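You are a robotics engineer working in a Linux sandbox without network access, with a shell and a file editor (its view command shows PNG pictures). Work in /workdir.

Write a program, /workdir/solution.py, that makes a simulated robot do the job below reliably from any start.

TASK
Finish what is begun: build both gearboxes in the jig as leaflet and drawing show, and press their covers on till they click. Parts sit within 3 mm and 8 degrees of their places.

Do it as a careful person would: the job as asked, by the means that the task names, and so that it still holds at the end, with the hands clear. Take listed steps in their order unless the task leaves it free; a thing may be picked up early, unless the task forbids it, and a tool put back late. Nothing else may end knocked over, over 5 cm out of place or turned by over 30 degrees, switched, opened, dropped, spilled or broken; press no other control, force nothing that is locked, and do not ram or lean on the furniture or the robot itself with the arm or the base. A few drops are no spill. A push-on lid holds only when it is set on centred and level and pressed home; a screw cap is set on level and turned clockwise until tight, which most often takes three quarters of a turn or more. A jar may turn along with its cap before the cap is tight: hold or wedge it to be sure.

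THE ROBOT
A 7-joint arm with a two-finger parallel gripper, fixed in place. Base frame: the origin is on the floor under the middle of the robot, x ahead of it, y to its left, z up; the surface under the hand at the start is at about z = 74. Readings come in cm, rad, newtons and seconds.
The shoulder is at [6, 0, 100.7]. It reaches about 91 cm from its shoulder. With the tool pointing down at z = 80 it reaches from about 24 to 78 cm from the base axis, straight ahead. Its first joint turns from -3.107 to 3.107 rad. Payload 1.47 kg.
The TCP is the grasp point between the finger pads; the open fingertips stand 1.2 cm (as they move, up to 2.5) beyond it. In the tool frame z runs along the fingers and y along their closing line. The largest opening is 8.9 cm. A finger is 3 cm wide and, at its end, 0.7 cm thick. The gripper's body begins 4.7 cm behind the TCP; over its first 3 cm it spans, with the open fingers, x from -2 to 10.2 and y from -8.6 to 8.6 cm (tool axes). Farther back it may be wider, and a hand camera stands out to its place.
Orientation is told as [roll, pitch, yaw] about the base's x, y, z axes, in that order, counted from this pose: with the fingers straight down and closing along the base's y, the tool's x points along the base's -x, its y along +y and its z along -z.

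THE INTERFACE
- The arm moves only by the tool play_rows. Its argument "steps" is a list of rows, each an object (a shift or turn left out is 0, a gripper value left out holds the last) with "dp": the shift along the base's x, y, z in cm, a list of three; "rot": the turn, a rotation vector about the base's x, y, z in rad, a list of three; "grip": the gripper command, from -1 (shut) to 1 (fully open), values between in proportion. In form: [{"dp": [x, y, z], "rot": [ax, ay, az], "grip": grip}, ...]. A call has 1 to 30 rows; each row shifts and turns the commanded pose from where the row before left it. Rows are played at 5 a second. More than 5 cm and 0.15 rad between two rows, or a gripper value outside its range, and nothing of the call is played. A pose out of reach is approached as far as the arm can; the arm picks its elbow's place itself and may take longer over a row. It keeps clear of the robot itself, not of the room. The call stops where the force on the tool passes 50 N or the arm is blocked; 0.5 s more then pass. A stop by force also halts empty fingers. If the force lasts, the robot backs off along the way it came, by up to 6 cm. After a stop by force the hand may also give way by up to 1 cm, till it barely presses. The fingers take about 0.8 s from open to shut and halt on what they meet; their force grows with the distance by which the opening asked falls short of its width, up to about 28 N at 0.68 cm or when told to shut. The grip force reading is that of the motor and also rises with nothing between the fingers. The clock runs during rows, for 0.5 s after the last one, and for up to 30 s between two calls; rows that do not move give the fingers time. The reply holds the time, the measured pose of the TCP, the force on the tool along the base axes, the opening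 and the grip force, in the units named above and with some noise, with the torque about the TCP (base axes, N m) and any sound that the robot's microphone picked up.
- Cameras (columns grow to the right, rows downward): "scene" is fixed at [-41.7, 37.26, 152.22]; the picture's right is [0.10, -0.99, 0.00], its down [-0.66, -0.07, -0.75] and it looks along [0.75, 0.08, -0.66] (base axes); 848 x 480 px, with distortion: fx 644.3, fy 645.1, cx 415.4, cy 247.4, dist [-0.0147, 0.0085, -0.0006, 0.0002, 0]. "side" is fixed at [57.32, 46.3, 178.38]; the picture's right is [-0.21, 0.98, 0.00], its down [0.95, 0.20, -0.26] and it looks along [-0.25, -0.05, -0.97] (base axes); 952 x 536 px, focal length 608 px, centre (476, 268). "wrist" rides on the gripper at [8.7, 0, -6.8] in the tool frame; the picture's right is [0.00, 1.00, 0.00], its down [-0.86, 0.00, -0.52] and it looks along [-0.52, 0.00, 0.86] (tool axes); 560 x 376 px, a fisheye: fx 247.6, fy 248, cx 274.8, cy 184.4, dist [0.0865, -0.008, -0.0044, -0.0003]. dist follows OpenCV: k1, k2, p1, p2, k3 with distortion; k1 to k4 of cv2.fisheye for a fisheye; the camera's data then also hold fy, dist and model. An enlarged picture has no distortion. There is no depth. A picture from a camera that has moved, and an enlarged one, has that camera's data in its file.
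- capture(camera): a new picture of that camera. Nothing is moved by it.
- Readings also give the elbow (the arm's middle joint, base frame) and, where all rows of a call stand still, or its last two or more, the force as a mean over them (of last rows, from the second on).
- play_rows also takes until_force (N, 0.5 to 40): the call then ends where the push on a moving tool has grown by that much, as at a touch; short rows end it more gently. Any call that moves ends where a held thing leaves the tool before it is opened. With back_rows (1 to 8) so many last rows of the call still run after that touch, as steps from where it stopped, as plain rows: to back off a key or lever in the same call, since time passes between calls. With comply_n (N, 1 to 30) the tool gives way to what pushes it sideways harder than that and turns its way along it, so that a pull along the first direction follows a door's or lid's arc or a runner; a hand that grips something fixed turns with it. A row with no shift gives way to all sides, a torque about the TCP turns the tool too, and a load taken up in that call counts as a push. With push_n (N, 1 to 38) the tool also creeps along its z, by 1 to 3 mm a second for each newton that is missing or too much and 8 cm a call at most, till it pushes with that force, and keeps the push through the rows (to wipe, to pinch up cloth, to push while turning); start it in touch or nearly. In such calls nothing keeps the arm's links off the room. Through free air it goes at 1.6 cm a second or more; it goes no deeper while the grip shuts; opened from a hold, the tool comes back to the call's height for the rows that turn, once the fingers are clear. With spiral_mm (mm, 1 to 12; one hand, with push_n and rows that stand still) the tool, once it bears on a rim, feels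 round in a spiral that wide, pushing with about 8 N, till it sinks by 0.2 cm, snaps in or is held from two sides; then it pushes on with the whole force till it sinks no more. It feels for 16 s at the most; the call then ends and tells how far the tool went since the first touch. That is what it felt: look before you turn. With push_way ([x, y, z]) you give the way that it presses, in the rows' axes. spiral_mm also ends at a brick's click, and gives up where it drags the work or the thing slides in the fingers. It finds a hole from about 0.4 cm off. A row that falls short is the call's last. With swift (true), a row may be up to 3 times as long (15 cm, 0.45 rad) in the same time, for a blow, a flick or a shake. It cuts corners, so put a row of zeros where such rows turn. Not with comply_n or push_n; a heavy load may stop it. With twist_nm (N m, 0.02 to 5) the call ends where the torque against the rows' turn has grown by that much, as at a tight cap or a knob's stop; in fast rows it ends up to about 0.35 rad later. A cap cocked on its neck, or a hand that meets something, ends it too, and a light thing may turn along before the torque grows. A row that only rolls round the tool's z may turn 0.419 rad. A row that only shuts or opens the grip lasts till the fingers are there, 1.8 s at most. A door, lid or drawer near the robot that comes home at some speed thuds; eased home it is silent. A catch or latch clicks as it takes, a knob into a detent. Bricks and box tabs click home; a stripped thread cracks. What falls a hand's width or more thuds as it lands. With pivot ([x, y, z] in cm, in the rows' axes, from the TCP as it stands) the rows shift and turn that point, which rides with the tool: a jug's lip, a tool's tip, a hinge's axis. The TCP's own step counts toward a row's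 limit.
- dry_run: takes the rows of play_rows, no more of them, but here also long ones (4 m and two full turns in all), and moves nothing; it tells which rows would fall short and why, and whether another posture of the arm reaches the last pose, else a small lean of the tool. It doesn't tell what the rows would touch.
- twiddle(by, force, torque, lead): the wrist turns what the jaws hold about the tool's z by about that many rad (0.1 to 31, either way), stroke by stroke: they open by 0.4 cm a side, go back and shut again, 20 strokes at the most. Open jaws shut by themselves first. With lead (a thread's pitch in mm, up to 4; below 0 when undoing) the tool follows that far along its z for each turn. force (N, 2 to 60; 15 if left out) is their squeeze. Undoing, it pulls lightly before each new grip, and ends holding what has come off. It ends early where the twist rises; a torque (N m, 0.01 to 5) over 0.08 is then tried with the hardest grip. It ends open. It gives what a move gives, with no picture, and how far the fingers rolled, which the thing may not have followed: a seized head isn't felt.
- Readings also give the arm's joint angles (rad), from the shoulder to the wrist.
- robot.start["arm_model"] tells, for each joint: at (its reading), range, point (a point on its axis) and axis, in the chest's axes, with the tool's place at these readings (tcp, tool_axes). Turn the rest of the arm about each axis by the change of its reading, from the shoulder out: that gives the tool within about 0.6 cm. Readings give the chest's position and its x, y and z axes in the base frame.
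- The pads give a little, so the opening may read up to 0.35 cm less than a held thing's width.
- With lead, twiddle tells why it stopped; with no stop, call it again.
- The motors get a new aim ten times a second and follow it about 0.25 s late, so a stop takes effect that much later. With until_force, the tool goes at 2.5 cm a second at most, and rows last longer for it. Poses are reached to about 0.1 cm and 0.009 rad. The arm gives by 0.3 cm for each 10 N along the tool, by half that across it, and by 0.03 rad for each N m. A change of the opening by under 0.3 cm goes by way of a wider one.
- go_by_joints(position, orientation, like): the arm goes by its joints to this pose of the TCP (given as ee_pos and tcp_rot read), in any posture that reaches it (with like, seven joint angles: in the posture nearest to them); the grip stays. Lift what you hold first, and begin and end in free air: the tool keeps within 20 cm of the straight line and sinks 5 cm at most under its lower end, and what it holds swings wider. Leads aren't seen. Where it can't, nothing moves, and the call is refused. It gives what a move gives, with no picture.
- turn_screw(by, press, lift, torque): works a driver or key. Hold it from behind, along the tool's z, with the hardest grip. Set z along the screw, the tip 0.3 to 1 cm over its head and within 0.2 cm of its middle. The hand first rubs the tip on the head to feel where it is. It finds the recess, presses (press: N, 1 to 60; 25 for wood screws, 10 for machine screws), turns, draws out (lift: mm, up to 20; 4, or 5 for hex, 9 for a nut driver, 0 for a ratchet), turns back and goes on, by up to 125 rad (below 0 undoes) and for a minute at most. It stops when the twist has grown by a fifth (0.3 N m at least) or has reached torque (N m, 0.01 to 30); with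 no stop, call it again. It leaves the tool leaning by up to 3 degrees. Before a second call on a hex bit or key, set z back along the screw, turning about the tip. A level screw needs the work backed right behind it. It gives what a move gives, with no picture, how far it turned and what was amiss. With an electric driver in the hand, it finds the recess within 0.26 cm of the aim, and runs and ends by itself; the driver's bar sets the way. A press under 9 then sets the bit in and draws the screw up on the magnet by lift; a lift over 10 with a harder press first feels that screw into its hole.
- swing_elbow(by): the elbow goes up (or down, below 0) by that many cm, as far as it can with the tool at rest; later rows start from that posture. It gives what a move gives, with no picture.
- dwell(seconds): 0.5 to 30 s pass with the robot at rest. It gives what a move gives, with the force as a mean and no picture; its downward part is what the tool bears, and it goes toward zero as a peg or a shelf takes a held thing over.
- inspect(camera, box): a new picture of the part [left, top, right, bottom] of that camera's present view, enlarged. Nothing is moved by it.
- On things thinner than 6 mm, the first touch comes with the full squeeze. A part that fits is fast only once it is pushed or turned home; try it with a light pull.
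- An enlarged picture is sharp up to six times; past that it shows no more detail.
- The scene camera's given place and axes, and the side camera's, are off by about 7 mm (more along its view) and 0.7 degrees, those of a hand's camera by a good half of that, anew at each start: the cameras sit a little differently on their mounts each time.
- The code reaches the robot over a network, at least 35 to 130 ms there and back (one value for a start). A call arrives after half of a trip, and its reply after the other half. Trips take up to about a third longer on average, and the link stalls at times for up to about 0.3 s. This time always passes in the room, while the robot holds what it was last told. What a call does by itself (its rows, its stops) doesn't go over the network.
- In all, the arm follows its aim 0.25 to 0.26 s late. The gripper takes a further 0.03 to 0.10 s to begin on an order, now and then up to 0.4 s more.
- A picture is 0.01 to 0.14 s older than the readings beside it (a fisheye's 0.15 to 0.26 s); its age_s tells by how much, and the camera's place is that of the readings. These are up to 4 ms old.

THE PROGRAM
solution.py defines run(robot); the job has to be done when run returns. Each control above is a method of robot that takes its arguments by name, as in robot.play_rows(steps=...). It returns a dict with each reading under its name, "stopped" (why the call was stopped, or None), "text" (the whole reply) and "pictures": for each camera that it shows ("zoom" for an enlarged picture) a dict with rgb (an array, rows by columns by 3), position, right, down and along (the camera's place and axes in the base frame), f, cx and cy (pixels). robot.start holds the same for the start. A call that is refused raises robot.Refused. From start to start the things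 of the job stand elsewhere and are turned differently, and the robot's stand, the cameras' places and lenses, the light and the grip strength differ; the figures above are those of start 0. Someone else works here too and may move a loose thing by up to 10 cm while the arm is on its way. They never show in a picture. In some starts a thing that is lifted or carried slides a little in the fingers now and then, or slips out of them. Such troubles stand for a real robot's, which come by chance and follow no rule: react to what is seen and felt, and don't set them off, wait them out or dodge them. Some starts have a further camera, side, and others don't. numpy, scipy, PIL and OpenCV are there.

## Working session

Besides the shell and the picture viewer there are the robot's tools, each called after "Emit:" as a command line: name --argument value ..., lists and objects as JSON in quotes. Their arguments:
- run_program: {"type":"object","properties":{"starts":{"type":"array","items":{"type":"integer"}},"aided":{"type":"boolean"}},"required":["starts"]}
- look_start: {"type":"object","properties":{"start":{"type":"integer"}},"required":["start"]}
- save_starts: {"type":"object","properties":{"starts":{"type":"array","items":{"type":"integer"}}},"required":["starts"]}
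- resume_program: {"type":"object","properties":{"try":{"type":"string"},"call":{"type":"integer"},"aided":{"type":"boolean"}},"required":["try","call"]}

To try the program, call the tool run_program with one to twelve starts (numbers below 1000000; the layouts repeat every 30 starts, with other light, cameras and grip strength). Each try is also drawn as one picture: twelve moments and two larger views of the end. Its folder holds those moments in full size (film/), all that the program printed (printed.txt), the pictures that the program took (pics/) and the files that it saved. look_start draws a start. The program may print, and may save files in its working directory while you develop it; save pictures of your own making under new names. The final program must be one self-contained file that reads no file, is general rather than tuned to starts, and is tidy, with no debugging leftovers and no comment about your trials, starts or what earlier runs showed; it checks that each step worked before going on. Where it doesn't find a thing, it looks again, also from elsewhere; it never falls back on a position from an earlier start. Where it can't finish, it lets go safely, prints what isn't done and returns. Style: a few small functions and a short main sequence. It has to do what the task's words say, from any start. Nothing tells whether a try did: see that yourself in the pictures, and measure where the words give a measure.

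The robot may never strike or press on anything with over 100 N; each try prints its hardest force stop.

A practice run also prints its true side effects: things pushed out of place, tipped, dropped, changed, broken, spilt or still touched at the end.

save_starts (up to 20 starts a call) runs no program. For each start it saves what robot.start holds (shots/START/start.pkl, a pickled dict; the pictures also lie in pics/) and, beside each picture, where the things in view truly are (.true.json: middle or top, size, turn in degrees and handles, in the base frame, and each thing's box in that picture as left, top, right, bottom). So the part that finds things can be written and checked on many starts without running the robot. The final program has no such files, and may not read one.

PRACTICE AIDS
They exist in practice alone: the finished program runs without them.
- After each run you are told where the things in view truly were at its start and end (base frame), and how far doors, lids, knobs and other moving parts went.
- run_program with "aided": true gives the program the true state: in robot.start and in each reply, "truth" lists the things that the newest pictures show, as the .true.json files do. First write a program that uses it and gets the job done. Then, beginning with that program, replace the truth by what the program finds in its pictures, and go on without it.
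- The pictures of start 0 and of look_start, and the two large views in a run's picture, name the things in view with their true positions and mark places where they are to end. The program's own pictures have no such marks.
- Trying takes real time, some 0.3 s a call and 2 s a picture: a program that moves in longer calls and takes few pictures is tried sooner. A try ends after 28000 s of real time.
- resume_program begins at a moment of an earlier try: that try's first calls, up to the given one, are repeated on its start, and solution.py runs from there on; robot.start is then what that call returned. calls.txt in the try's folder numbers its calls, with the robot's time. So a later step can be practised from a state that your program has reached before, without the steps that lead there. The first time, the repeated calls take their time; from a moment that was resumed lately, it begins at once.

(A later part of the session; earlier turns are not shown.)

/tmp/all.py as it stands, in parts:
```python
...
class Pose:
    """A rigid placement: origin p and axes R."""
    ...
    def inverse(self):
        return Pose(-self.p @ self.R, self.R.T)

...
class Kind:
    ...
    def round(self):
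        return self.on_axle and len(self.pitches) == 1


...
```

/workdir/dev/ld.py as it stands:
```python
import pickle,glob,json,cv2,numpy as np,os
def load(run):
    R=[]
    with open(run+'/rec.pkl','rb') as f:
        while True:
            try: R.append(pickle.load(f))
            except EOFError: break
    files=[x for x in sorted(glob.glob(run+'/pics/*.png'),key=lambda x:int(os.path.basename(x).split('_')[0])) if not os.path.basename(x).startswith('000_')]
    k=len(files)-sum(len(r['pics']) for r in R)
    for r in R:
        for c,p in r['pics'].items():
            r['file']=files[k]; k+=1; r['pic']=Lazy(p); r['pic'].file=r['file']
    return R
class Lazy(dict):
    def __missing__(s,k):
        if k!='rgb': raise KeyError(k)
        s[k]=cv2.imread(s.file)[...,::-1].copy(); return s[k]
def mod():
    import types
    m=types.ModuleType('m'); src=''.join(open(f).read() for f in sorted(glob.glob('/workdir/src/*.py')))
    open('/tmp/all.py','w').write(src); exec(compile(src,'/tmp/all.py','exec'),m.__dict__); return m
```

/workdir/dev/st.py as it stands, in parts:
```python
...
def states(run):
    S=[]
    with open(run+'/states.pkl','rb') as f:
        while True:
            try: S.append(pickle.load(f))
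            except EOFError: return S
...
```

Emit:
run_program --starts '[56,57,58,59,60,61,62,63,64,65]' --aided false

```text
start 56: the program ran to its end; ended at 1274 s after 725 calls; force stops 0; side effects: none; picture: runs/026_start56/film.png
truly, at the start (base frame, cm): housing half middle [50.1, 30.2, 75.4], turned -45.0 degrees; can motor middle [46.8, 21.4, 74.8], turned -39.0 degrees; crown wheel middle [33.0, 52.7, 75.6], turned -45.0 degrees; stop pawl middle [36.1, 49.6, 75.5], turned -45.0 degrees; step wheel middle [39.3, 46.4, 75.6], turned -45.0 degrees; cam wheel middle [42.4, 43.3, 75.6], turned -45.0 degrees; slide rack middle [40.5, 27.0, 74.3], turned -13.0 degrees; housing half middle [47.0, 27.1, 75.4], turned -45.0 degrees; can motor middle [28.9, 28.0, 74.8], turned 96.0 degrees; crown wheel middle [29.5, 49.1, 75.6], turned -45.0 degrees; stop pawl middle [32.6, 46.0, 75.5], turned -45.0 degrees; step wheel middle [35.7, 42.9, 75.6], turned -45.0 degrees; cam wheel middle [38.8, 39.8, 75.6], turned -45.0 degrees; slide rack middle [72.8, 12.8, 74.3], turned -134.0 degrees; housing cover middle [40.7, 15.0, 74.5], turned -11.0 degrees; housing cover middle [60.5, 28.7, 74.5], turned 127.0 degrees
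truly, at the end (base frame, cm): housing half middle [50.3, 30.1, 75.4], turned -45.0 degrees; can motor middle [39.7, 22.2, 75.0], turned -32.0 degrees; crown wheel middle [33.0, 52.7, 75.6], turned -45.0 degrees; stop pawl middle [36.1, 49.6, 75.5], turned -45.0 degrees; step wheel middle [39.3, 46.4, 75.6], turned -45.0 degrees; cam wheel middle [42.4, 43.3, 75.6], turned -45.0 degrees; slide rack middle [40.5, 27.0, 74.3], turned -13.0 degrees; housing half middle [47.0, 27.1, 75.4], turned -45.0 degrees; can motor middle [47.7, 32.8, 75.9], turned -45.0 degrees; crown wheel middle [29.5, 49.1, 75.6], turned -45.0 degrees; stop pawl middle [32.6, 46.0, 75.5], turned -45.0 degrees; step wheel middle [35.7, 42.9, 75.6], turned -45.0 degrees; cam wheel middle [38.8, 39.8, 75.6], turned -45.0 degrees; slide rack middle [72.8, 12.8, 74.3], turned -134.0 degrees; housing cover middle [40.7, 15.0, 74.5], turned -11.0 degrees; housing cover middle [60.5, 28.7, 74.5], turned 127.0 degrees
Stopped, as a motor couldn't be brought to its seat. Not done: motor 2, crown wheel 1, crown wheel 2, stop pawl 1, stop pawl 2, step wheel 1, step wheel 2, cam wheel 1, cam wheel 2, rack 1, rack 2, cover 1, cover 2

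start 57: the program ran to its end; ended at 1020 s after 687 calls; force stops 0; side effects: none; picture: runs/026_start57/film.png
truly, at the start (base frame, cm): housing half middle [46.6, 40.8, 75.4], turned -45.0 degrees; can motor middle [32.6, 26.5, 74.8], turned -103.0 degrees; crown wheel middle [29.5, 63.3, 75.6], turned -45.0 degrees; stop pawl middle [32.6, 60.2, 75.5], turned -45.0 degrees; step wheel middle [35.7, 57.1, 75.6], turned -45.0 degrees; cam wheel middle [38.8, 53.9, 75.6], turned -45.0 degrees; slide rack middle [47.5, 48.1, 74.3], turned -173.0 degrees; housing half middle [43.4, 37.7, 75.4], turned -45.0 degrees; can motor middle [60.8, 39.3, 74.8], turned -47.0 degrees; crown wheel middle [26.0, 59.7, 75.6], turned -45.0 degrees; stop pawl middle [29.1, 56.6, 75.5], turned -45.0 degrees; step wheel middle [32.2, 53.5, 75.6], turned -45.0 degrees; cam wheel middle [35.3, 50.4, 75.6], turned -45.0 degrees; slide rack middle [37.6, 30.2, 74.3], turned 84.0 degrees; housing cover middle [57.5, 27.2, 74.5], turned -61.0 degrees; housing cover middle [63.0, 12.4, 74.5], turned -37.0 degrees
truly, at the end (base frame, cm): housing half middle [46.6, 40.9, 75.4], turned -45.0 degrees; can motor middle [40.8, 40.6, 75.9], turned -45.0 degrees; crown wheel middle [45.5, 42.1, 75.8], turned -45.0 degrees; stop pawl middle [43.7, 37.6, 75.7], turned -46.0 degrees; step wheel middle [46.2, 41.4, 75.8], turned -45.0 degrees; cam wheel middle [44.4, 36.8, 75.8], turned -45.0 degrees; slide rack middle [49.8, 37.7, 75.4], turned -45.0 degrees; housing half middle [43.5, 37.7, 75.4], turned -45.0 degrees; can motor middle [44.0, 43.6, 75.9], turned -44.0 degrees; crown wheel middle [42.3, 39.0, 75.8], turned -45.0 degrees; stop pawl middle [46.9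, 40.7, 75.7], turned -45.0 degrees; step wheel middle [43.0, 38.3, 75.8], turned -45.0 degrees; cam wheel middle [47.5, 39.9, 75.8], turned -45.0 degrees; slide rack middle [46.5, 34.7, 75.4], turned -45.0 degrees; housing cover middle [46.6, 40.9, 76.5], turned -45.0 degrees; housing cover middle [43.5, 37.7, 76.5], turned -45.0 degrees
Both gearboxes are built, and their covers have clicked on.

start 58: the program ran to its end; ended at 1333 s after 837 calls; force stops 0; side effects: none; picture: runs/026_start58/film.png
truly, at the start (base frame, cm): housing half middle [46.6, 33.7, 75.4], turned -45.0 degrees; can motor middle [18.0, 37.0, 74.8], turned 51.0 degrees; crown wheel middle [29.5, 56.2, 75.6], turned -45.0 degrees; stop pawl middle [32.6, 53.1, 75.5], turned -45.0 degrees; step wheel middle [35.7, 50.0, 75.6], turned -45.0 degrees; cam wheel middle [38.8, 46.9, 75.6], turned -45.0 degrees; slide rack middle [53.4, 38.9, 74.3], turned -92.0 degrees; housing half middle [43.4, 30.6, 75.4], turned -45.0 degrees; can motor middle [32.0, 37.2, 74.8], turned 157.0 degrees; crown wheel middle [26.0, 52.7, 75.6], turned -45.0 degrees; stop pawl middle [29.1, 49.6, 75.5], turned -45.0 degrees; step wheel middle [32.2, 46.5, 75.6], turned -45.0 degrees; cam wheel middle [35.3, 43.3, 75.6], turned -45.0 degrees; slide rack middle [63.0, 15.6, 74.3], turned 103.0 degrees; housing cover middle [33.5, 26.5, 74.5], turned -153.0 degrees; housing cover middle [43.5, 14.8, 74.5], turned 97.0 degrees
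truly, at the end (base frame, cm): housing half middle [46.6, 33.8, 75.4], turned -45.0 degrees; can motor middle [44.0, 36.5, 75.9], turned -45.0 degrees; crown wheel middle [45.5, 35.0, 75.8], turned -45.0 degrees; stop pawl middle [43.7, 30.3, 75.7], turned -45.0 degrees; step wheel middle [43.0, 31.0, 75.8], turned -46.0 degrees; cam wheel middle [47.6, 32.8, 75.8], turned -45.0 degrees; slide rack middle [49.8, 30.7, 75.4], turned -46.0 degrees; housing half middle [43.5, 30.5, 75.4], turned -45.0 degrees; can motor middle [40.8, 33.2, 75.9], turned -45.0 degrees; crown wheel middle [42.4, 31.7, 75.8], turned -43.0 degrees; stop pawl middle [46.9, 33.6, 75.7], turned -45.0 degrees; step wheel middle [46.2, 34.3, 75.8], turned -45.0 degrees; cam wheel middle [44.4, 29.5, 75.8], turned -45.0 degrees; slide rack middle [46.7, 27.3, 75.4], turned -45.0 degrees; housing cover middle [43.5, 30.5, 76.5], turned -45.0 degrees; housing cover middle [46.6, 33.8, 76.5], turned -45.0 degrees
Both gearboxes are built, and their covers have clicked on.

start 59: the program ran to its end; ended at 1285 s after 836 calls; force stops 0; side effects: none; picture: runs/026_start59/film.png
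truly, at the start (base frame, cm): housing half middle [50.1, 37.2, 75.4], turned -45.0 degrees; can motor middle [46.2, 53.9, 74.8], turned -104.0 degrees; crown wheel middle [33.0, 59.7, 75.6], turned -45.0 degrees; stop pawl middle [36.1, 56.6, 75.5], turned -45.0 degrees; step wheel middle [39.3, 53.5, 75.6], turned -45.0 degrees; cam wheel middle [42.4, 50.4, 75.6], turned -45.0 degrees; slide rack middle [35.0, 28.5, 74.3], turned 13.0 degrees; housing half middle [47.0, 34.1, 75.4], turned -45.0 degrees; can motor middle [56.2, 39.0, 74.8], turned -124.0 degrees; crown wheel middle [29.5, 56.2, 75.6], turned -45.0 degrees; stop pawl middle [32.6, 53.1, 75.5], turned -45.0 degrees; step wheel middle [35.7, 50.0, 75.6], turned -45.0 degrees; cam wheel middle [38.8, 46.9, 75.6], turned -45.0 degrees; slide rack middle [73.1, 19.9, 74.3], turned -116.0 degrees; housing cover middle [53.6, 21.6, 74.5], turned 71.0 degrees; housing cover middle [66.0, 28.6, 74.5], turned 88.0 degrees
truly, at the end (base frame, cm): housing half middle [50.3, 37.2, 75.4], turned -45.0 degrees; can motor middle [47.7, 39.9, 75.9], turned -45.0 degrees; crown wheel middle [49.2, 38.4, 75.8], turned -45.0 degrees; stop pawl middle [47.4, 33.8, 75.7], turned -45.0 degrees; cam wheel middle [48.2, 33.2, 75.8], turned -45.0 degrees; slide rack middle [53.4, 34.1, 75.4], turned -44.0 degrees; housing half middle [47.2, 34.1, 75.4], turned -45.0 degrees; can motor middle [44.6, 36.8, 75.9], turned -45.0 degrees; stop pawl middle [50.5, 37.0, 75.7], turned -45.0 degrees; slide rack middle [50.5, 30.6, 75.4], turned -46.0 degrees; housing cover middle [50.3, 37.2, 76.5], turned -45.0 degrees; housing cover middle [47.2, 34.1, 76.5], turned -45.0 degrees; gearbox leaflet middle [51.8, 71.1,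 87.3], turned -48.0 degrees; gearbox drawing middle [85.5, 36.4, 87.3], turned -47.0 degrees
Both gearboxes are built, and their covers have clicked on.

start 60: the program ran to its end; ended at 1018 s after 672 calls; force stops 0; side effects: none; picture: runs/026_start60/film.png
truly, at the start (base frame, cm): housing half middle [36.0, 37.2, 75.4], turned -45.0 degrees; can motor middle [13.8, 33.8, 74.8], turned 77.0 degrees; crown wheel middle [18.9, 59.7, 75.6], turned -45.0 degrees; stop pawl middle [22.0, 56.6, 75.5], turned -45.0 degrees; step wheel middle [25.1, 53.5, 75.6], turned -45.0 degrees; cam wheel middle [28.2, 50.4, 75.6], turned -45.0 degrees; slide rack middle [20.3, 36.7, 74.3], turned -49.0 degrees; housing half middle [32.8, 34.1, 75.4], turned -45.0 degrees; can motor middle [39.3, 17.6, 74.8], turned -145.0 degrees; crown wheel middle [15.4, 56.2, 75.6], turned -45.0 degrees; stop pawl middle [18.5, 53.1, 75.5], turned -45.0 degrees; step wheel middle [21.6, 50.0, 75.6], turned -45.0 degrees; cam wheel middle [24.7, 46.9, 75.6], turned -45.0 degrees; slide rack middle [37.4, 44.1, 74.3], turned -121.0 degrees; housing cover middle [26.6, 26.8, 74.5], turned -8.0 degrees; housing cover middle [44.6, 6.4, 74.5], turned -58.0 degrees
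truly, at the end (base frame, cm): housing half middle [36.1, 37.2, 75.4], turned -45.0 degrees; can motor middle [30.3, 36.7, 75.9], turned -45.0 degrees; crown wheel middle [31.8, 35.2, 75.8], turned -45.0 degrees; stop pawl middle [36.4, 37.0, 75.7], turned -45.0 degrees; step wheel middle [32.5, 34.5, 75.8], turned -44.0 degrees; cam wheel middle [33.9, 33.0, 75.8], turned -45.0 degrees; slide rack middle [39.4, 34.1, 75.4], turned -46.0 degrees; housing half middle [33.0, 34.0, 75.4], turned -45.0 degrees; can motor middle [33.5, 39.9, 75.9], turned -46.0 degrees; crown wheel middle [35.0, 38.4, 75.8], turned -45.0 degrees; stop pawl middle [33.2, 33.8, 75.7], turned -45.0 degrees; step wheel middle [35.7, 37.7, 75.8], turned -45.0 degrees; cam wheel middle [37.1, 36.3, 75.8], turned -45.0 degrees; slide rack middle [36.4, 30.7, 75.4], turned -45.0 degrees; housing cover middle [33.0, 34.0, 76.5], turned -45.0 degrees; housing cover middle [36.1, 37.2, 76.5], turned -45.0 degrees
Both gearboxes are built, and their covers have clicked on.

start 61: the program ran to its end; ended at 1140 s after 757 calls; force stops 0; side effects: none; picture: runs/026_start61/film.png
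truly, at the start (base frame, cm): housing half middle [50.1, 23.1, 75.4], turned -45.0 degrees; can motor middle [48.9, 34.5, 74.8], turned 88.0 degrees; crown wheel middle [33.0, 45.6, 75.6], turned -45.0 degrees; stop pawl middle [36.1, 42.5, 75.5], turned -45.0 degrees; step wheel middle [39.3, 39.4, 75.6], turned -45.0 degrees; cam wheel middle [42.4, 36.3, 75.6], turned -45.0 degrees; slide rack middle [30.1, 27.0, 74.3], turned -97.0 degrees; housing half middle [47.0, 20.0, 75.4], turned -45.0 degrees; can motor middle [58.7, 20.8, 74.8], turned -33.0 degrees; crown wheel middle [29.5, 42.1, 75.6], turned -45.0 degrees; stop pawl middle [32.6, 39.0, 75.5], turned -45.0 degrees; step wheel middle [35.7, 35.8, 75.6], turned -45.0 degrees; cam wheel middle [38.8, 32.7, 75.6], turned -45.0 degrees; slide rack middle [50.1, 8.0, 74.3], turned 166.0 degrees; housing cover middle [64.0, 10.6, 74.5], turned -126.0 degrees; housing cover middle [39.1, 12.9, 74.5], turned 178.0 degrees
truly, at the end (base frame, cm): housing half middle [50.1, 22.9, 75.4], turned -45.0 degrees; can motor middle [47.4, 25.6, 75.9], turned -45.0 degrees; crown wheel middle [48.9, 24.1, 75.8], turned 135.0 degrees; stop pawl middle [47.3, 19.7, 75.7], turned -45.0 degrees; step wheel middle [49.6, 23.4, 75.8], turned -45.0 degrees; cam wheel middle [48.0, 19.0, 75.8], turned -45.0 degrees; slide rack middle [50.3, 16.7, 75.4], turned -42.0 degrees; housing half middle [47.1, 19.9, 75.4], turned -45.0 degrees; can motor middle [44.4, 22.6, 75.9], turned -45.0 degrees; crown wheel middle [45.9, 21.1, 75.8], turned -45.0 degrees; stop pawl middle [50.3, 22.7, 75.7], turned -45.0 degrees; step wheel middle [46.6, 20.4, 75.8], turned -45.0 degrees; cam wheel middle [51.0, 22.0, 75.8], turned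 -45.0 degrees; slide rack middle [53.2, 19.7, 75.4], turned -44.0 degrees; housing cover middle [50.1, 22.9, 76.5], turned -45.0 degrees; housing cover middle [47.1, 19.9, 76.5], turned -45.0 degrees
Both gearboxes are built, and their covers have clicked on.

start 62: the program ran to its end; ended at 1580 s after 931 calls; force stops 0; side effects: none; picture: runs/026_start62/film.png
truly, at the start (base frame, cm): housing half middle [43.0, 37.2, 75.4], turned -45.0 degrees; can motor middle [23.2, 30.1, 74.8], turned -24.0 degrees; crown wheel middle [26.0, 59.7, 75.6], turned -45.0 degrees; stop pawl middle [29.1, 56.6, 75.5], turned -45.0 degrees; step wheel middle [32.2, 53.5, 75.6], turned -45.0 degrees; cam wheel middle [35.3, 50.4, 75.6], turned -45.0 degrees; slide rack middle [47.0, 41.3, 74.3], turned 100.0 degrees; housing half middle [39.9, 34.1, 75.4], turned -45.0 degrees; can motor middle [30.8, 40.5, 74.8], turned -40.0 degrees; crown wheel middle [22.4, 56.2, 75.6], turned -45.0 degrees; stop pawl middle [25.5, 53.1, 75.5], turned -45.0 degrees; step wheel middle [28.6, 50.0, 75.6], turned -45.0 degrees; cam wheel middle [31.8, 46.9, 75.6], turned -45.0 degrees; slide rack middle [29.9, 34.3, 74.3], turned -164.0 degrees; housing cover middle [53.8, 10.4, 74.5], turned -111.0 degrees; housing cover middle [43.5, 15.4, 74.5], turned 16.0 degrees
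truly, at the end (base frame, cm): housing half middle [43.3, 37.2, 75.4], turned -45.0 degrees; can motor middle [40.6, 39.8, 75.9], turned -45.0 degrees; crown wheel middle [42.1, 38.4, 75.8], turned -45.0 degrees; stop pawl middle [40.2, 34.0, 75.7], turned -45.0 degrees; step wheel middle [39.4, 34.7, 75.8], turned -45.0 degrees; cam wheel middle [40.9, 33.3, 75.8], turned -45.0 degrees; slide rack middle [42.9, 31.0, 75.4], turned -45.0 degrees; housing half middle [40.0, 34.2, 75.4], turned -45.0 degrees; can motor middle [37.3, 36.9, 75.9], turned -46.0 degrees; crown wheel middle [38.8, 35.4, 75.8], turned -46.0 degrees; stop pawl middle [43.5, 37.0, 75.7], turned -45.0 degrees; step wheel middle [42.8, 37.7, 75.8], turned -45.0 degrees; cam wheel middle [44.2, 36.2, 75.8], turned -45.0 degrees; slide rack middle [46.4, 33.8, 75.4], turned -45.0 degrees; housing cover middle [40.0, 34.2, 76.5], turned -45.0 degrees; housing cover middle [43.3, 37.2, 76.5], turned -45.0 degrees
Both gearboxes are built, and their covers have clicked on.

start 63: the program ran to its end; ended at 1308 s after 815 calls; force stops 0; side effects: none; picture: runs/026_start63/film.png
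truly, at the start (base frame, cm): housing half middle [46.8, -9.1, 75.4], turned -90.0 degrees; can motor middle [39.8, 10.6, 74.8], turned 126.0 degrees; crown wheel middle [50.6, 18.9, 75.6], turned -90.0 degrees; stop pawl middle [50.6, 14.5, 75.5], turned -90.0 degrees; step wheel middle [50.6, 10.1, 75.6], turned -90.0 degrees; cam wheel middle [50.6, 5.7, 75.6], turned -90.0 degrees; slide rack middle [39.9, -33.9, 74.3], turned -178.0 degrees; housing half middle [42.4, -9.1, 75.4], turned -90.0 degrees; can motor middle [50.9, 0.2, 74.8], turned -122.0 degrees; crown wheel middle [45.6, 18.9, 75.6], turned -90.0 degrees; stop pawl middle [45.6, 14.5, 75.5], turned -90.0 degrees; step wheel middle [45.6, 10.1, 75.6], turned -90.0 degrees; cam wheel middle [45.6, 5.7, 75.6], turned -90.0 degrees; slide rack middle [34.3, -25.7, 74.3], turned 5.0 degrees; housing cover middle [32.2, -15.4, 74.5], turned 125.0 degrees; housing cover middle [35.7, 1.4, 74.5], turned 63.0 degrees
truly, at the end (base frame, cm): housing half middle [46.9, -9.2, 75.4], turned -90.0 degrees; can motor middle [42.6, -5.5, 75.9], turned -90.0 degrees; crown wheel middle [46.9, -7.6, 75.8], turned 90.0 degrees; stop pawl middle [42.5, -9.6, 75.7], turned -90.0 degrees; step wheel middle [46.9, -8.5, 75.8], turned -90.0 degrees; cam wheel middle [46.8, -10.6, 75.8], turned -90.0 degrees; slide rack middle [42.4, -13.6, 75.4], turned -89.0 degrees; housing half middle [42.5, -9.3, 75.4], turned -90.0 degrees; can motor middle [46.9, -5.4, 75.9], turned -91.0 degrees; crown wheel middle [42.5, -7.6, 75.8], turned -90.0 degrees; stop pawl middle [46.9, -9.5, 75.7], turned -90.0 degrees; step wheel middle [42.5, -8.6, 75.8], turned -91.0 degrees; cam wheel middle [42.5, -10.6, 75.8], turned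 -90.0 degrees; slide rack middle [46.8, -13.9, 75.4], turned -89.0 degrees; housing cover middle [46.9, -9.2, 76.5], turned -91.0 degrees; housing cover middle [42.5, -9.3, 76.5], turned -90.0 degrees
Both gearboxes are built, and their covers have clicked on.

start 64: the program ran to its end; ended at 1083 s after 695 calls; force stops 0; side effects: none; picture: runs/026_start64/film.png
truly, at the start (base frame, cm): housing half middle [46.8, -9.1, 75.4], turned -90.0 degrees; can motor middle [45.6, 25.0, 74.8], turned -118.0 degrees; crown wheel middle [50.6, 18.9, 75.6], turned -90.0 degrees; stop pawl middle [50.6, 14.5, 75.5], turned -90.0 degrees; step wheel middle [50.6, 10.1, 75.6], turned -90.0 degrees; cam wheel middle [50.6, 5.7, 75.6], turned -90.0 degrees; slide rack middle [53.3, -39.9, 74.3], turned -114.0 degrees; housing half middle [42.4, -9.1, 75.4], turned -90.0 degrees; can motor middle [56.9, 7.7, 74.8], turned -153.0 degrees; crown wheel middle [45.6, 18.9, 75.6], turned -90.0 degrees; stop pawl middle [45.6, 14.5, 75.5], turned -90.0 degrees; step wheel middle [45.6, 10.1, 75.6], turned -90.0 degrees; cam wheel middle [45.6, 5.7, 75.6], turned -90.0 degrees; slide rack middle [33.1, -37.7, 74.3], turned 6.0 degrees; housing cover middle [42.6, -22.8, 74.5], turned 152.0 degrees; housing cover middle [54.1, -19.4, 74.5], turned 70.0 degrees
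truly, at the end (base frame, cm): housing half middle [46.9, -9.2, 75.4], turned -90.0 degrees; can motor middle [42.6, -5.4, 75.9], turned -90.0 degrees; crown wheel middle [42.5, -7.5, 75.8], turned -88.0 degrees; stop pawl middle [42.5, -9.5, 75.7], turned -89.0 degrees; step wheel middle [46.9, -8.5, 75.8], turned -90.0 degrees; cam wheel middle [46.9, -10.4, 75.8], turned -90.0 degrees; slide rack middle [46.9, -13.5, 75.4], turned -89.0 degrees; housing half middle [42.5, -9.2, 75.4], turned -90.0 degrees; can motor middle [46.9, -5.4, 75.9], turned -90.0 degrees; crown wheel middle [46.9, -7.5, 75.8], turned -91.0 degrees; stop pawl middle [46.9, -9.5, 75.7], turned -90.0 degrees; step wheel middle [42.5, -8.5, 75.8], turned -90.0 degrees; cam wheel middle [42.5, -10.5, 75.8], turned -89.0 degrees; slide rack middle [42.5, -13.5, 75.4], turned -89.0 degrees; housing cover middle [42.5, -9.2, 76.5], turned -90.0 degrees; housing cover middle [46.9, -9.2, 76.5], turned -90.0 degrees
Both gearboxes are built, and their covers have clicked on.

start 65: the program ran to its end; ended at 1031 s after 660 calls; force stops 0; side effects: none; picture: runs/026_start65/film.png
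truly, at the start (base frame, cm): housing half middle [46.6, 26.6, 75.4], turned -45.0 degrees; can motor middle [18.8, 50.4, 74.8], turned -120.0 degrees; crown wheel middle [29.5, 49.1, 75.6], turned -45.0 degrees; stop pawl middle [32.6, 46.0, 75.5], turned -45.0 degrees; step wheel middle [35.7, 42.9, 75.6], turned -45.0 degrees; cam wheel middle [38.8, 39.8, 75.6], turned -45.0 degrees; slide rack middle [55.9, 15.4, 74.3], turned -173.0 degrees; housing half middle [43.4, 23.5, 75.4], turned -45.0 degrees; can motor middle [29.4, 27.7, 74.8], turned 47.0 degrees; crown wheel middle [26.0, 45.6, 75.6], turned -45.0 degrees; stop pawl middle [29.1, 42.5, 75.5], turned -45.0 degrees; step wheel middle [32.2, 39.4, 75.6], turned -45.0 degrees; cam wheel middle [35.3, 36.3, 75.6], turned -45.0 degrees; slide rack middle [47.2, 6.4, 74.3], turned 31.0 degrees; housing cover middle [32.9, 21.3, 74.5], turned -145.0 degrees; housing cover middle [36.9, 10.7, 74.5], turned -65.0 degrees
truly, at the end (base frame, cm): housing half middle [46.8, 26.5, 75.4], turned -45.0 degrees; can motor middle [44.0, 29.2, 75.9], turned -45.0 degrees; crown wheel middle [45.6, 27.7, 75.8], turned -45.0 degrees; stop pawl middle [47.0, 26.4, 75.7], turned -45.0 degrees; step wheel middle [43.1, 24.0, 75.8], turned -45.0 degrees; cam wheel middle [44.5, 22.6, 75.8], turned -45.0 degrees; slide rack middle [46.9, 20.3, 75.4], turned -45.0 degrees; housing half middle [43.6, 23.5, 75.4], turned -45.0 degrees; can motor middle [41.0, 26.2, 75.9], turned -45.0 degrees; crown wheel middle [42.5, 24.7, 75.8], turned -45.0 degrees; stop pawl middle [43.8, 23.3, 75.7], turned -45.0 degrees; step wheel middle [46.3, 27.0, 75.8], turned -45.0 degrees; cam wheel middle [47.7, 25.6, 75.8], turned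 -45.0 degrees; slide rack middle [51.0, 22.3, 75.4], turned -48.0 degrees; housing cover middle [46.8, 26.5, 76.5], turned -45.0 degrees; housing cover middle [43.6, 23.5, 76.5], turned -45.0 degrees
Both gearboxes are built, and their covers have clicked on.
```

```bash
cd /workdir; ls runs/026_start65 runs/026_start65/film runs/024_start40 | head -70; ls dev
```

```text
runs/024_start40:
calls.txt
film
film.png
ground.npz
log.txt
pics
printed.txt
rec.pkl
solution.py
states.pkl

runs/026_start65:
calls.txt
film
film.png
pics
printed.txt
solution.py

runs/026_start65/film:
00_0s.png
01_42s.png
02_81s.png
03_149s.png
04_190s.png
05_269s.png
06_334s.png
07_461s.png
08_571s.png
09_784s.png
10_917s.png
11_1031s.png
aided1.py
brief.py
cal3.pkl
cal9.pkl
calls.py
corr3.npy
ed.py
ev.sh
ev2.sh
exp_cal.py
exp_drop.py
exp_fall.py
exp_geo.py
exp_rel.py
exp_settle.py
far.py
firsts.py
geo.py
hooks.py
inh.py
lay.py
ld.py
lib0.py
lib1.py
mk.sh
mont.py
ov.py
pics.py
rec.py
rel.py
res_snip.py
resume.py
show.sh
st.py
t_bias.py
t_cal.py
t_cal2.py
t_cal3.py
t_col.py
t_col2.py
t_edge.py
t_end.py
t_far.py
t_fit1.py
t_fork.py
t_house.py
t_house2.py
t_hx.py
t_in.py
t_lean.py
t_list.py
t_lost.py
t_map.py
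t_maps.py
t_maps2.py
t_mot.py
t_over.py
t_pawl.py
t_pickerr.py
t_rack.py
t_seat.py
t_slot.py
t_soft.py
t_stage.py
t_tone.py
t_v.py
t_v2.py
```

View /workdir/runs/026_start65/film.png

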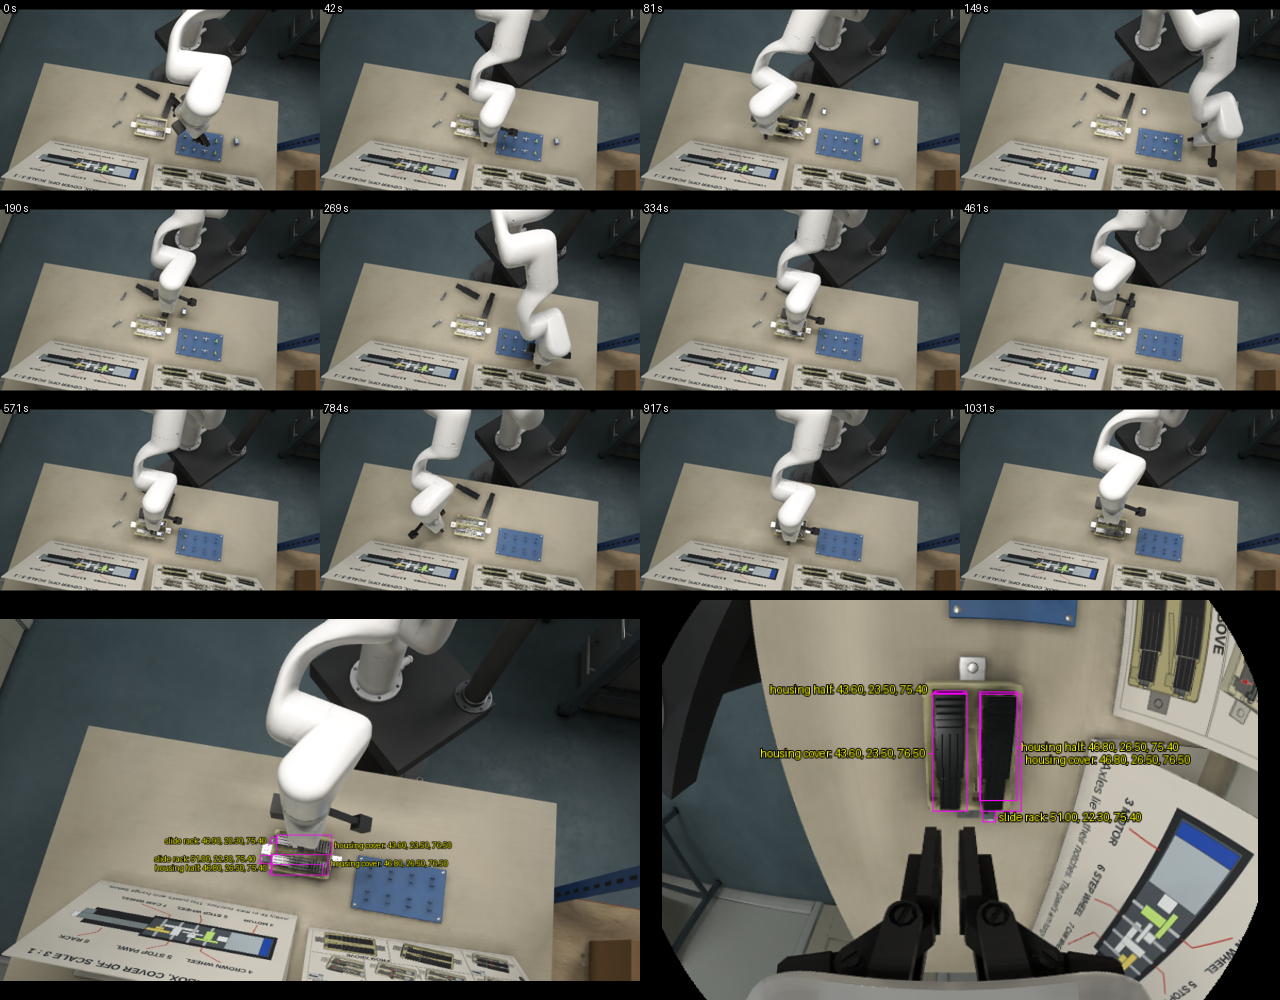

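```bash
cd /workdir; head -5 runs/026_start65/calls.txt | cut -c1-300; tail -135 runs/026_start65/calls.txt | cut -c1-110 | head -5; ls runs/026_start65/pics | tail -50 | tr '\n' ' '; cat dev/t_rack.py | head -40; cat dev/calls.py; cat dev/pics.py; cat dev/rec.py
```

```text
1 3.1 s play_rows
2 4.7 s dwell
3 4.8 s capture
4 11.1 s play_rows
5 12.4 s play_rows
526 819.5 s play_rows
527 821.1 s dwell
528 821.2 s inspect
529 822.5 s play_rows
530 824.1 s dwell
497_zoom.json 497_zoom.png 501_zoom.json 501_zoom.png 504_zoom.json 504_zoom.png 507_zoom.json 507_zoom.png 530_zoom.json 530_zoom.png 533_zoom.json 533_zoom.png 536_zoom.json 536_zoom.png 539_zoom.json 539_zoom.png 542_zoom.json 542_zoom.png 545_zoom.json 545_zoom.png 574_zoom.json 574_zoom.png 577_zoom.json 577_zoom.png 581_zoom.json 581_zoom.png 608_zoom.json 608_zoom.png 612_zoom.json 612_zoom.png 615_zoom.json 615_zoom.png 618_zoom.json 618_zoom.png 621_zoom.json 621_zoom.png 624_zoom.json 624_zoom.png 674_zoom.json 674_zoom.png 677_zoom.json 677_zoom.png 680_zoom.json 680_zoom.png 683_zoom.json 683_zoom.png 686_zoom.json 686_zoom.png 689_zoom.json 689_zoom.png import sys; sys.path.insert(0,'/workdir/dev')
from inh import *
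m=mod(); last=None
for c in cases(m,sys.argv[2:],sys.argv[1].split(',')):
    k=c['part'].kind; S=c['sights']; seat=c['seat']; b=c['b']
    if (c['run'],k,c['t']['centre'])==last: continue
    last=(c['run'],k,c['t']['centre']); out=[]
    for lost in (False,True):
        c['part'].lost=lost; p=b.measure(S,c['part'],c['guess'],.15)
        out.append('None' if p is None else f"{(seat.inverse()@p).minus(m.Pose())*[1,1,1,57,57,57]} m{m.match(S,k.shape,p):.0f} l{m.likeness(S,k.shape,p):.2f}".replace('  ',' '))
    print(k.name[:4],'ok ' if c['ok'] else 'BAD',c['run'][14:],c['n'],' | '.join(out),flush=True)
import sys; sys.path.insert(0,'/workdir/dev')
from st import *
m=mod(); run=sys.argv[1]; R=load(run); a,b=int(sys.argv[2]),int(sys.argv[3]); S=states(run); s=[s for s in S if s['n']<=max(a,S[0]['n'])][-1]; tray=m.Pose(*s['tray']); J=m.Pose(m.Pose(*s['jig']).p,tray.R)
for r in R:
    if a<=r['n']<=b and r['name']!='inspect':
        d=r['reply']; k={x:y for x,y in r['args'].items() if x not in('steps','seconds','position','orientation','like')}; st=r['args'].get('steps',[])
        p=m.Pose.of(*d['ee_pos'],*d['tcp_rot'])
        print(r['n'],r['name'][:5],len(st) or '',k or '',f"g{(st[-1]['grip']+1)*4.45:.2f}" if st else '','->',J.inverse()(p.p),f"y{np.degrees(m.wrapped(p.yaw-J.yaw)):.0f} w{d['grip_width']} gf{d['grip_force']} F{d['ft_force']}",(d['stopped'] or '')[:50])
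"""pics.py RUN:CALL[:K].. -> v/a.jpg : the K zoom pictures taken last before CALL, and truth near the jig"""
import sys; sys.path.insert(0,'/workdir/dev')
from st import *
ims=[]
for arg in sys.argv[1:]:
    run,call,*k=arg.split(':'); R=load('runs/'+run); P=[r for r in R if 'file' in r and r['n']<=int(call)][-int(k[0] if k else 3):]
    S=states('runs/'+run); s=[s for s in S if s['n']<=int(call)][-1]; m=mod(); J=m.Pose(s['jig'][0],s['tray'][1])
    for r in P:
        im=cv2.imread(r['file']); ims.append(cv2.resize(im,(520,520*im.shape[0]//im.shape[1]),interpolation=cv2.INTER_AREA))
    print(arg,[ (t['name'][:9],J.inverse()(t['centre']).round(1).tolist(),t.get('tilt')) for t in P[-1]['reply'].get('truth',[]) if (abs(J.inverse()(t['centre'])[:2])<(8,4.5)).all()])
h=max(i.shape[0] for i in ims); ims=[np.pad(i,((0,h-i.shape[0]),(0,0),(0,0))) for i in ims]
while len(ims)%3: ims.append(ims[0]*0)
cv2.imwrite('v/a.jpg',np.vstack([np.hstack(ims[i:i+3]) for i in range(0,len(ims),3)]),[1,88])


class Recorder:
    def __init__(s, robot):
        import pickle, time
        s.r, s.start, s.Refused, s.n = robot, robot.start, robot.Refused, 0
        s.f = open('rec.pkl', 'wb'); s.pickle = pickle; s.tag = ''; s.out = open('log.txt', 'w'); s.last = robot.start
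    def log(s, *a): print(f'[{s.n} {s.last.get("time", 0):.0f}s]', *a, file=s.out, flush=True)
    def __getattr__(s, name):
        def call(**k):
            r = getattr(s.r, name)(**k); s.n += 1
            if 'ee_pos' in r: s.before, s.last = s.last, r
            if r.get('pictures'): s.lastpic = r
            d = {a: b for a, b in r.items() if a != 'pictures'}
            pics = {c: {a: b for a, b in p.items() if a != 'rgb'} for c, p in r.get('pictures', {}).items()}
            s.pickle.dump(dict(n=s.n, name=name, args=k, reply=d, pics=pics, tag=s.tag, pose=(s.last['ee_pos'], s.last['tcp_rot'], s.last['grip_width'])), s.f); s.f.flush()
            if name == 'play_rows' and (r['stopped'] or 'heard' in r['text'] or 'out of reach' in r['text']):
                s.log('   #', r['stopped'], 'OUT OF REACH' * ('out of reach' in r['text']), [l for l in r['text'].splitlines() if 'heard' in l], r['ee_pos'], r['grip_width'])
            return r
        return call
```

```bash
cd /workdir; python3 - <<'E'
import cv2,numpy as np
ims=[]
for n in (501,539,574,608,618,683):
    im=cv2.imread(f'runs/026_start65/pics/{n}_zoom.png'); s=640/max(im.shape[:2]); im=cv2.resize(im,None,fx=s,fy=s,interpolation=cv2.INTER_AREA)
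    c=np.zeros((480,640,3),np.uint8); h=min(480,im.shape[0]); c[:h,:im.shape[1]]=im[:h]; cv2.putText(c,str(n),(5,25),0,.8,(0,0,255),2); ims.append(c)
cv2.imwrite('v/a.jpg',np.vstack([np.hstack(ims[:3]),np.hstack(ims[3:])]),[1,85])
E
ls runs/026_start65/pics | grep png | tail -24 | tr '\n' ' '; grep -n inspect runs/026_start65/calls.txt | tail -24 | cut -d: -f2 | tr '\n' ';'
```

```text
501_zoom.png 504_zoom.png 507_zoom.png 530_zoom.png 533_zoom.png 536_zoom.png 539_zoom.png 542_zoom.png 545_zoom.png 574_zoom.png 577_zoom.png 581_zoom.png 608_zoom.png 612_zoom.png 615_zoom.png 618_zoom.png 621_zoom.png 624_zoom.png 674_zoom.png 677_zoom.png 680_zoom.png 683_zoom.png 686_zoom.png 689_zoom.png 457 706.6 s inspect;460 709.8 s inspect;463 712.9 s inspect;485 752.6 s inspect;488 755.8 s inspect;491 759.0 s inspect;494 765.2 s inspect;497 768.2 s inspect;500 771.4 s inspect;528 821.2 s inspect;531 824.2 s inspect;534 827.4 s inspect;561 869.0 s inspect;564 872.0 s inspect;567 875.2 s inspect;570 881.5 s inspect;573 884.7 s inspect;576 888.1 s inspect;624 972.8 s inspect;627 975.8 s inspect;630 979.0 s inspect;633 984.3 s inspect;636 987.5 s inspect;639 990.7 s inspect;
```

View /workdir/v/a.jpg

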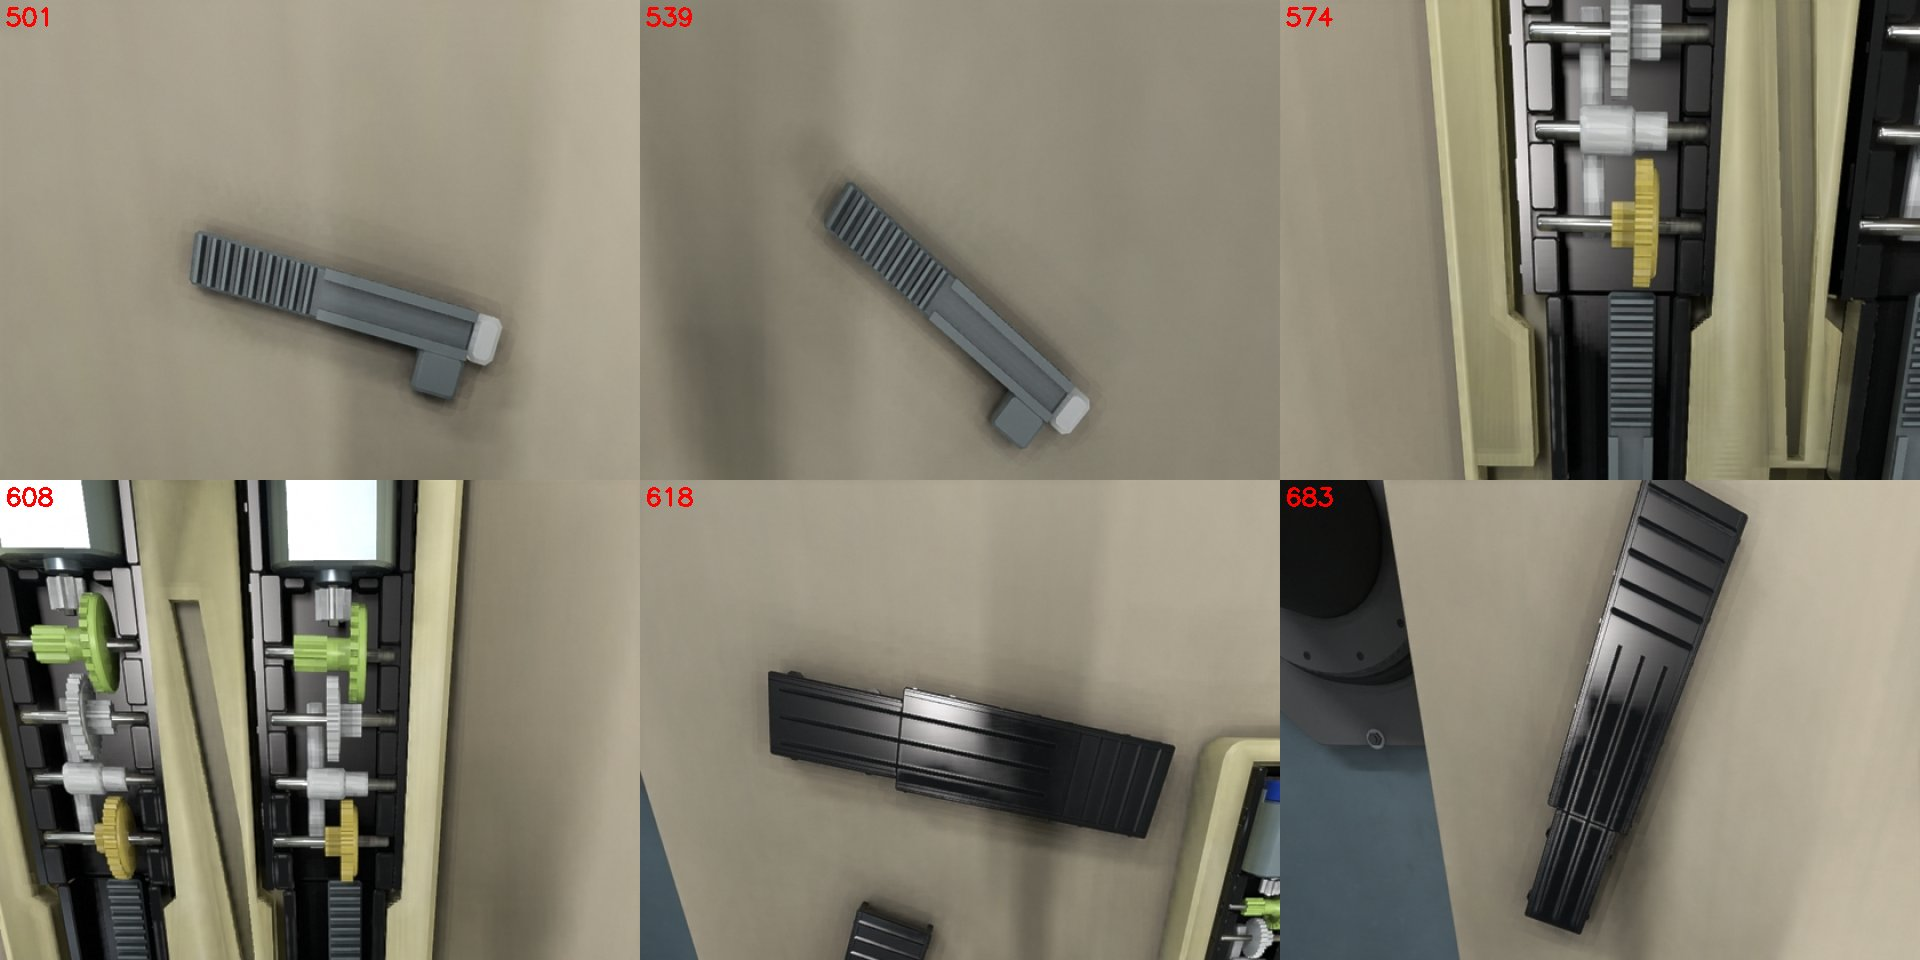

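```bash
cd /workdir; python3 - <<'E'
import cv2,numpy as np
ims=[]
for n in (608,612,615,674,677,680):
    im=cv2.imread(f'runs/026_start65/pics/{n}_zoom.png'); s=600/max(im.shape[:2]); im=cv2.resize(im,None,fx=s,fy=s,interpolation=cv2.INTER_AREA)
    c=np.zeros((600,600,3),np.uint8); c[:im.shape[0],:im.shape[1]]=im; cv2.putText(c,str(n),(5,25),0,.8,(0,0,255),2); ims.append(c)
cv2.imwrite('v/a.jpg',np.vstack([np.hstack(ims[:3]),np.hstack(ims[3:])]),[1,85])
E
cat > dev/t_rackx.py <<'E'
"""rack offsets along the housing over time, from recorded truth"""
import sys,glob; sys.path.insert(0,'/workdir/dev')
from st import *
m=mod()
for run in sys.argv[1:]:
    R=load(run); out={0:[],1:[]}
    S=states(run); J=m.Pose(S[-1]['jig'][0],S[-1]['tray'][1])
    for r in R:
        T=r['reply'].get('truth') if r.get('pics') else None
        if not T: continue
        H=[t for t in T if t['name']=='housing half']
        for t in T:
            if t['name']=='slide rack':
                q=J.inverse()(t['centre'])
                if abs(q[0]-4.4)<2.5 and abs(abs(q[1])-2.2)<.6 and q[2]>1:
                    n=int(q[1]<0); h=[J.inverse()(x['centre']) for x in H]; h=[x for x in h if abs(x[1]-q[1])<1]
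                    cov=any(c['name']=='housing cover' and abs(J.inverse()(c['centre'])[1]-q[1])<.7 and abs(J.inverse()(c['centre'])[0])<1 for c in T)
                    if h:
                        v=(round(q[0]-h[0][0],2),cov)
                        if not out[n] or out[n][-1][1:]!=v: out[n].append((r['n'],*v))
    print(run[5:],*[' '.join(f"{a}:{b}{'C'*c}" for a,b,c in out[n])+' |' for n in (0,1)])
E
python3 dev/t_rackx.py runs/022_* runs/024_* runs/025_*
```

```text
022_start30  |  |
022_start31  |  |
022_start32 606:4.38 743:4.31C | 644:4.24 743:4.31 |
022_start33 612:4.3 788:4.3C | 645:4.3 |
022_start34 515:4.3 642:4.3C | 550:4.4 |
022_start35 582:4.38 681:4.45 | 541:4.31 617:4.38 681:4.31C |
022_start36 473:4.31 543:4.38 608:4.38C | 510:4.38 608:4.45 |
022_start37 517:4.38 | 475:4.24 611:4.31C |
022_start38 552:4.38 649:4.45 694:4.38C | 509:4.24 649:4.24C |
022_start39 503:4.38 572:4.53 632:4.38C | 539:4.45 |
024_start40 540:4.31 637:4.38 | 504:4.31 637:4.31C |
024_start41 498:4.38 568:4.45 631:4.38C | 535:4.31 |
024_start42 533:4.38 | 489:4.53 566:4.45 719:4.6C |
024_start43 517:4.38 594:4.45 657:4.53C | 561:4.45 657:4.38 |
024_start44 549:4.4 689:4.4C | 589:4.3 689:4.4 |
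024_start45 580:4.45 675:4.38 | 510:4.24 613:4.31 675:4.24C |
024_start46 558:4.38 693:4.31C | 598:4.45 693:4.31 |
024_start47 562:4.53 662:4.45 | 521:4.38 595:4.45 662:4.6C |
024_start48 570:4.38 673:4.31 | 532:4.31 673:4.31C |
024_start49 551:4.6 689:4.6C | 594:4.38 |
025_start50 1322:4.4 1458:4.8C | 1383:4.4 |
025_start51 1176:4.24 1305:4.38C | 1237:4.45 |
025_start52 1370:4.38 1506:4.67C | 1434:4.45 |
025_start53 1522:4.45 1687:4.31C | 1606:4.45 |
025_start54 1485:4.31 | 1360:4.31 1558:4.95C |
025_start55 1293:4.4 1461:4.3C | 1382:4.4 |
```

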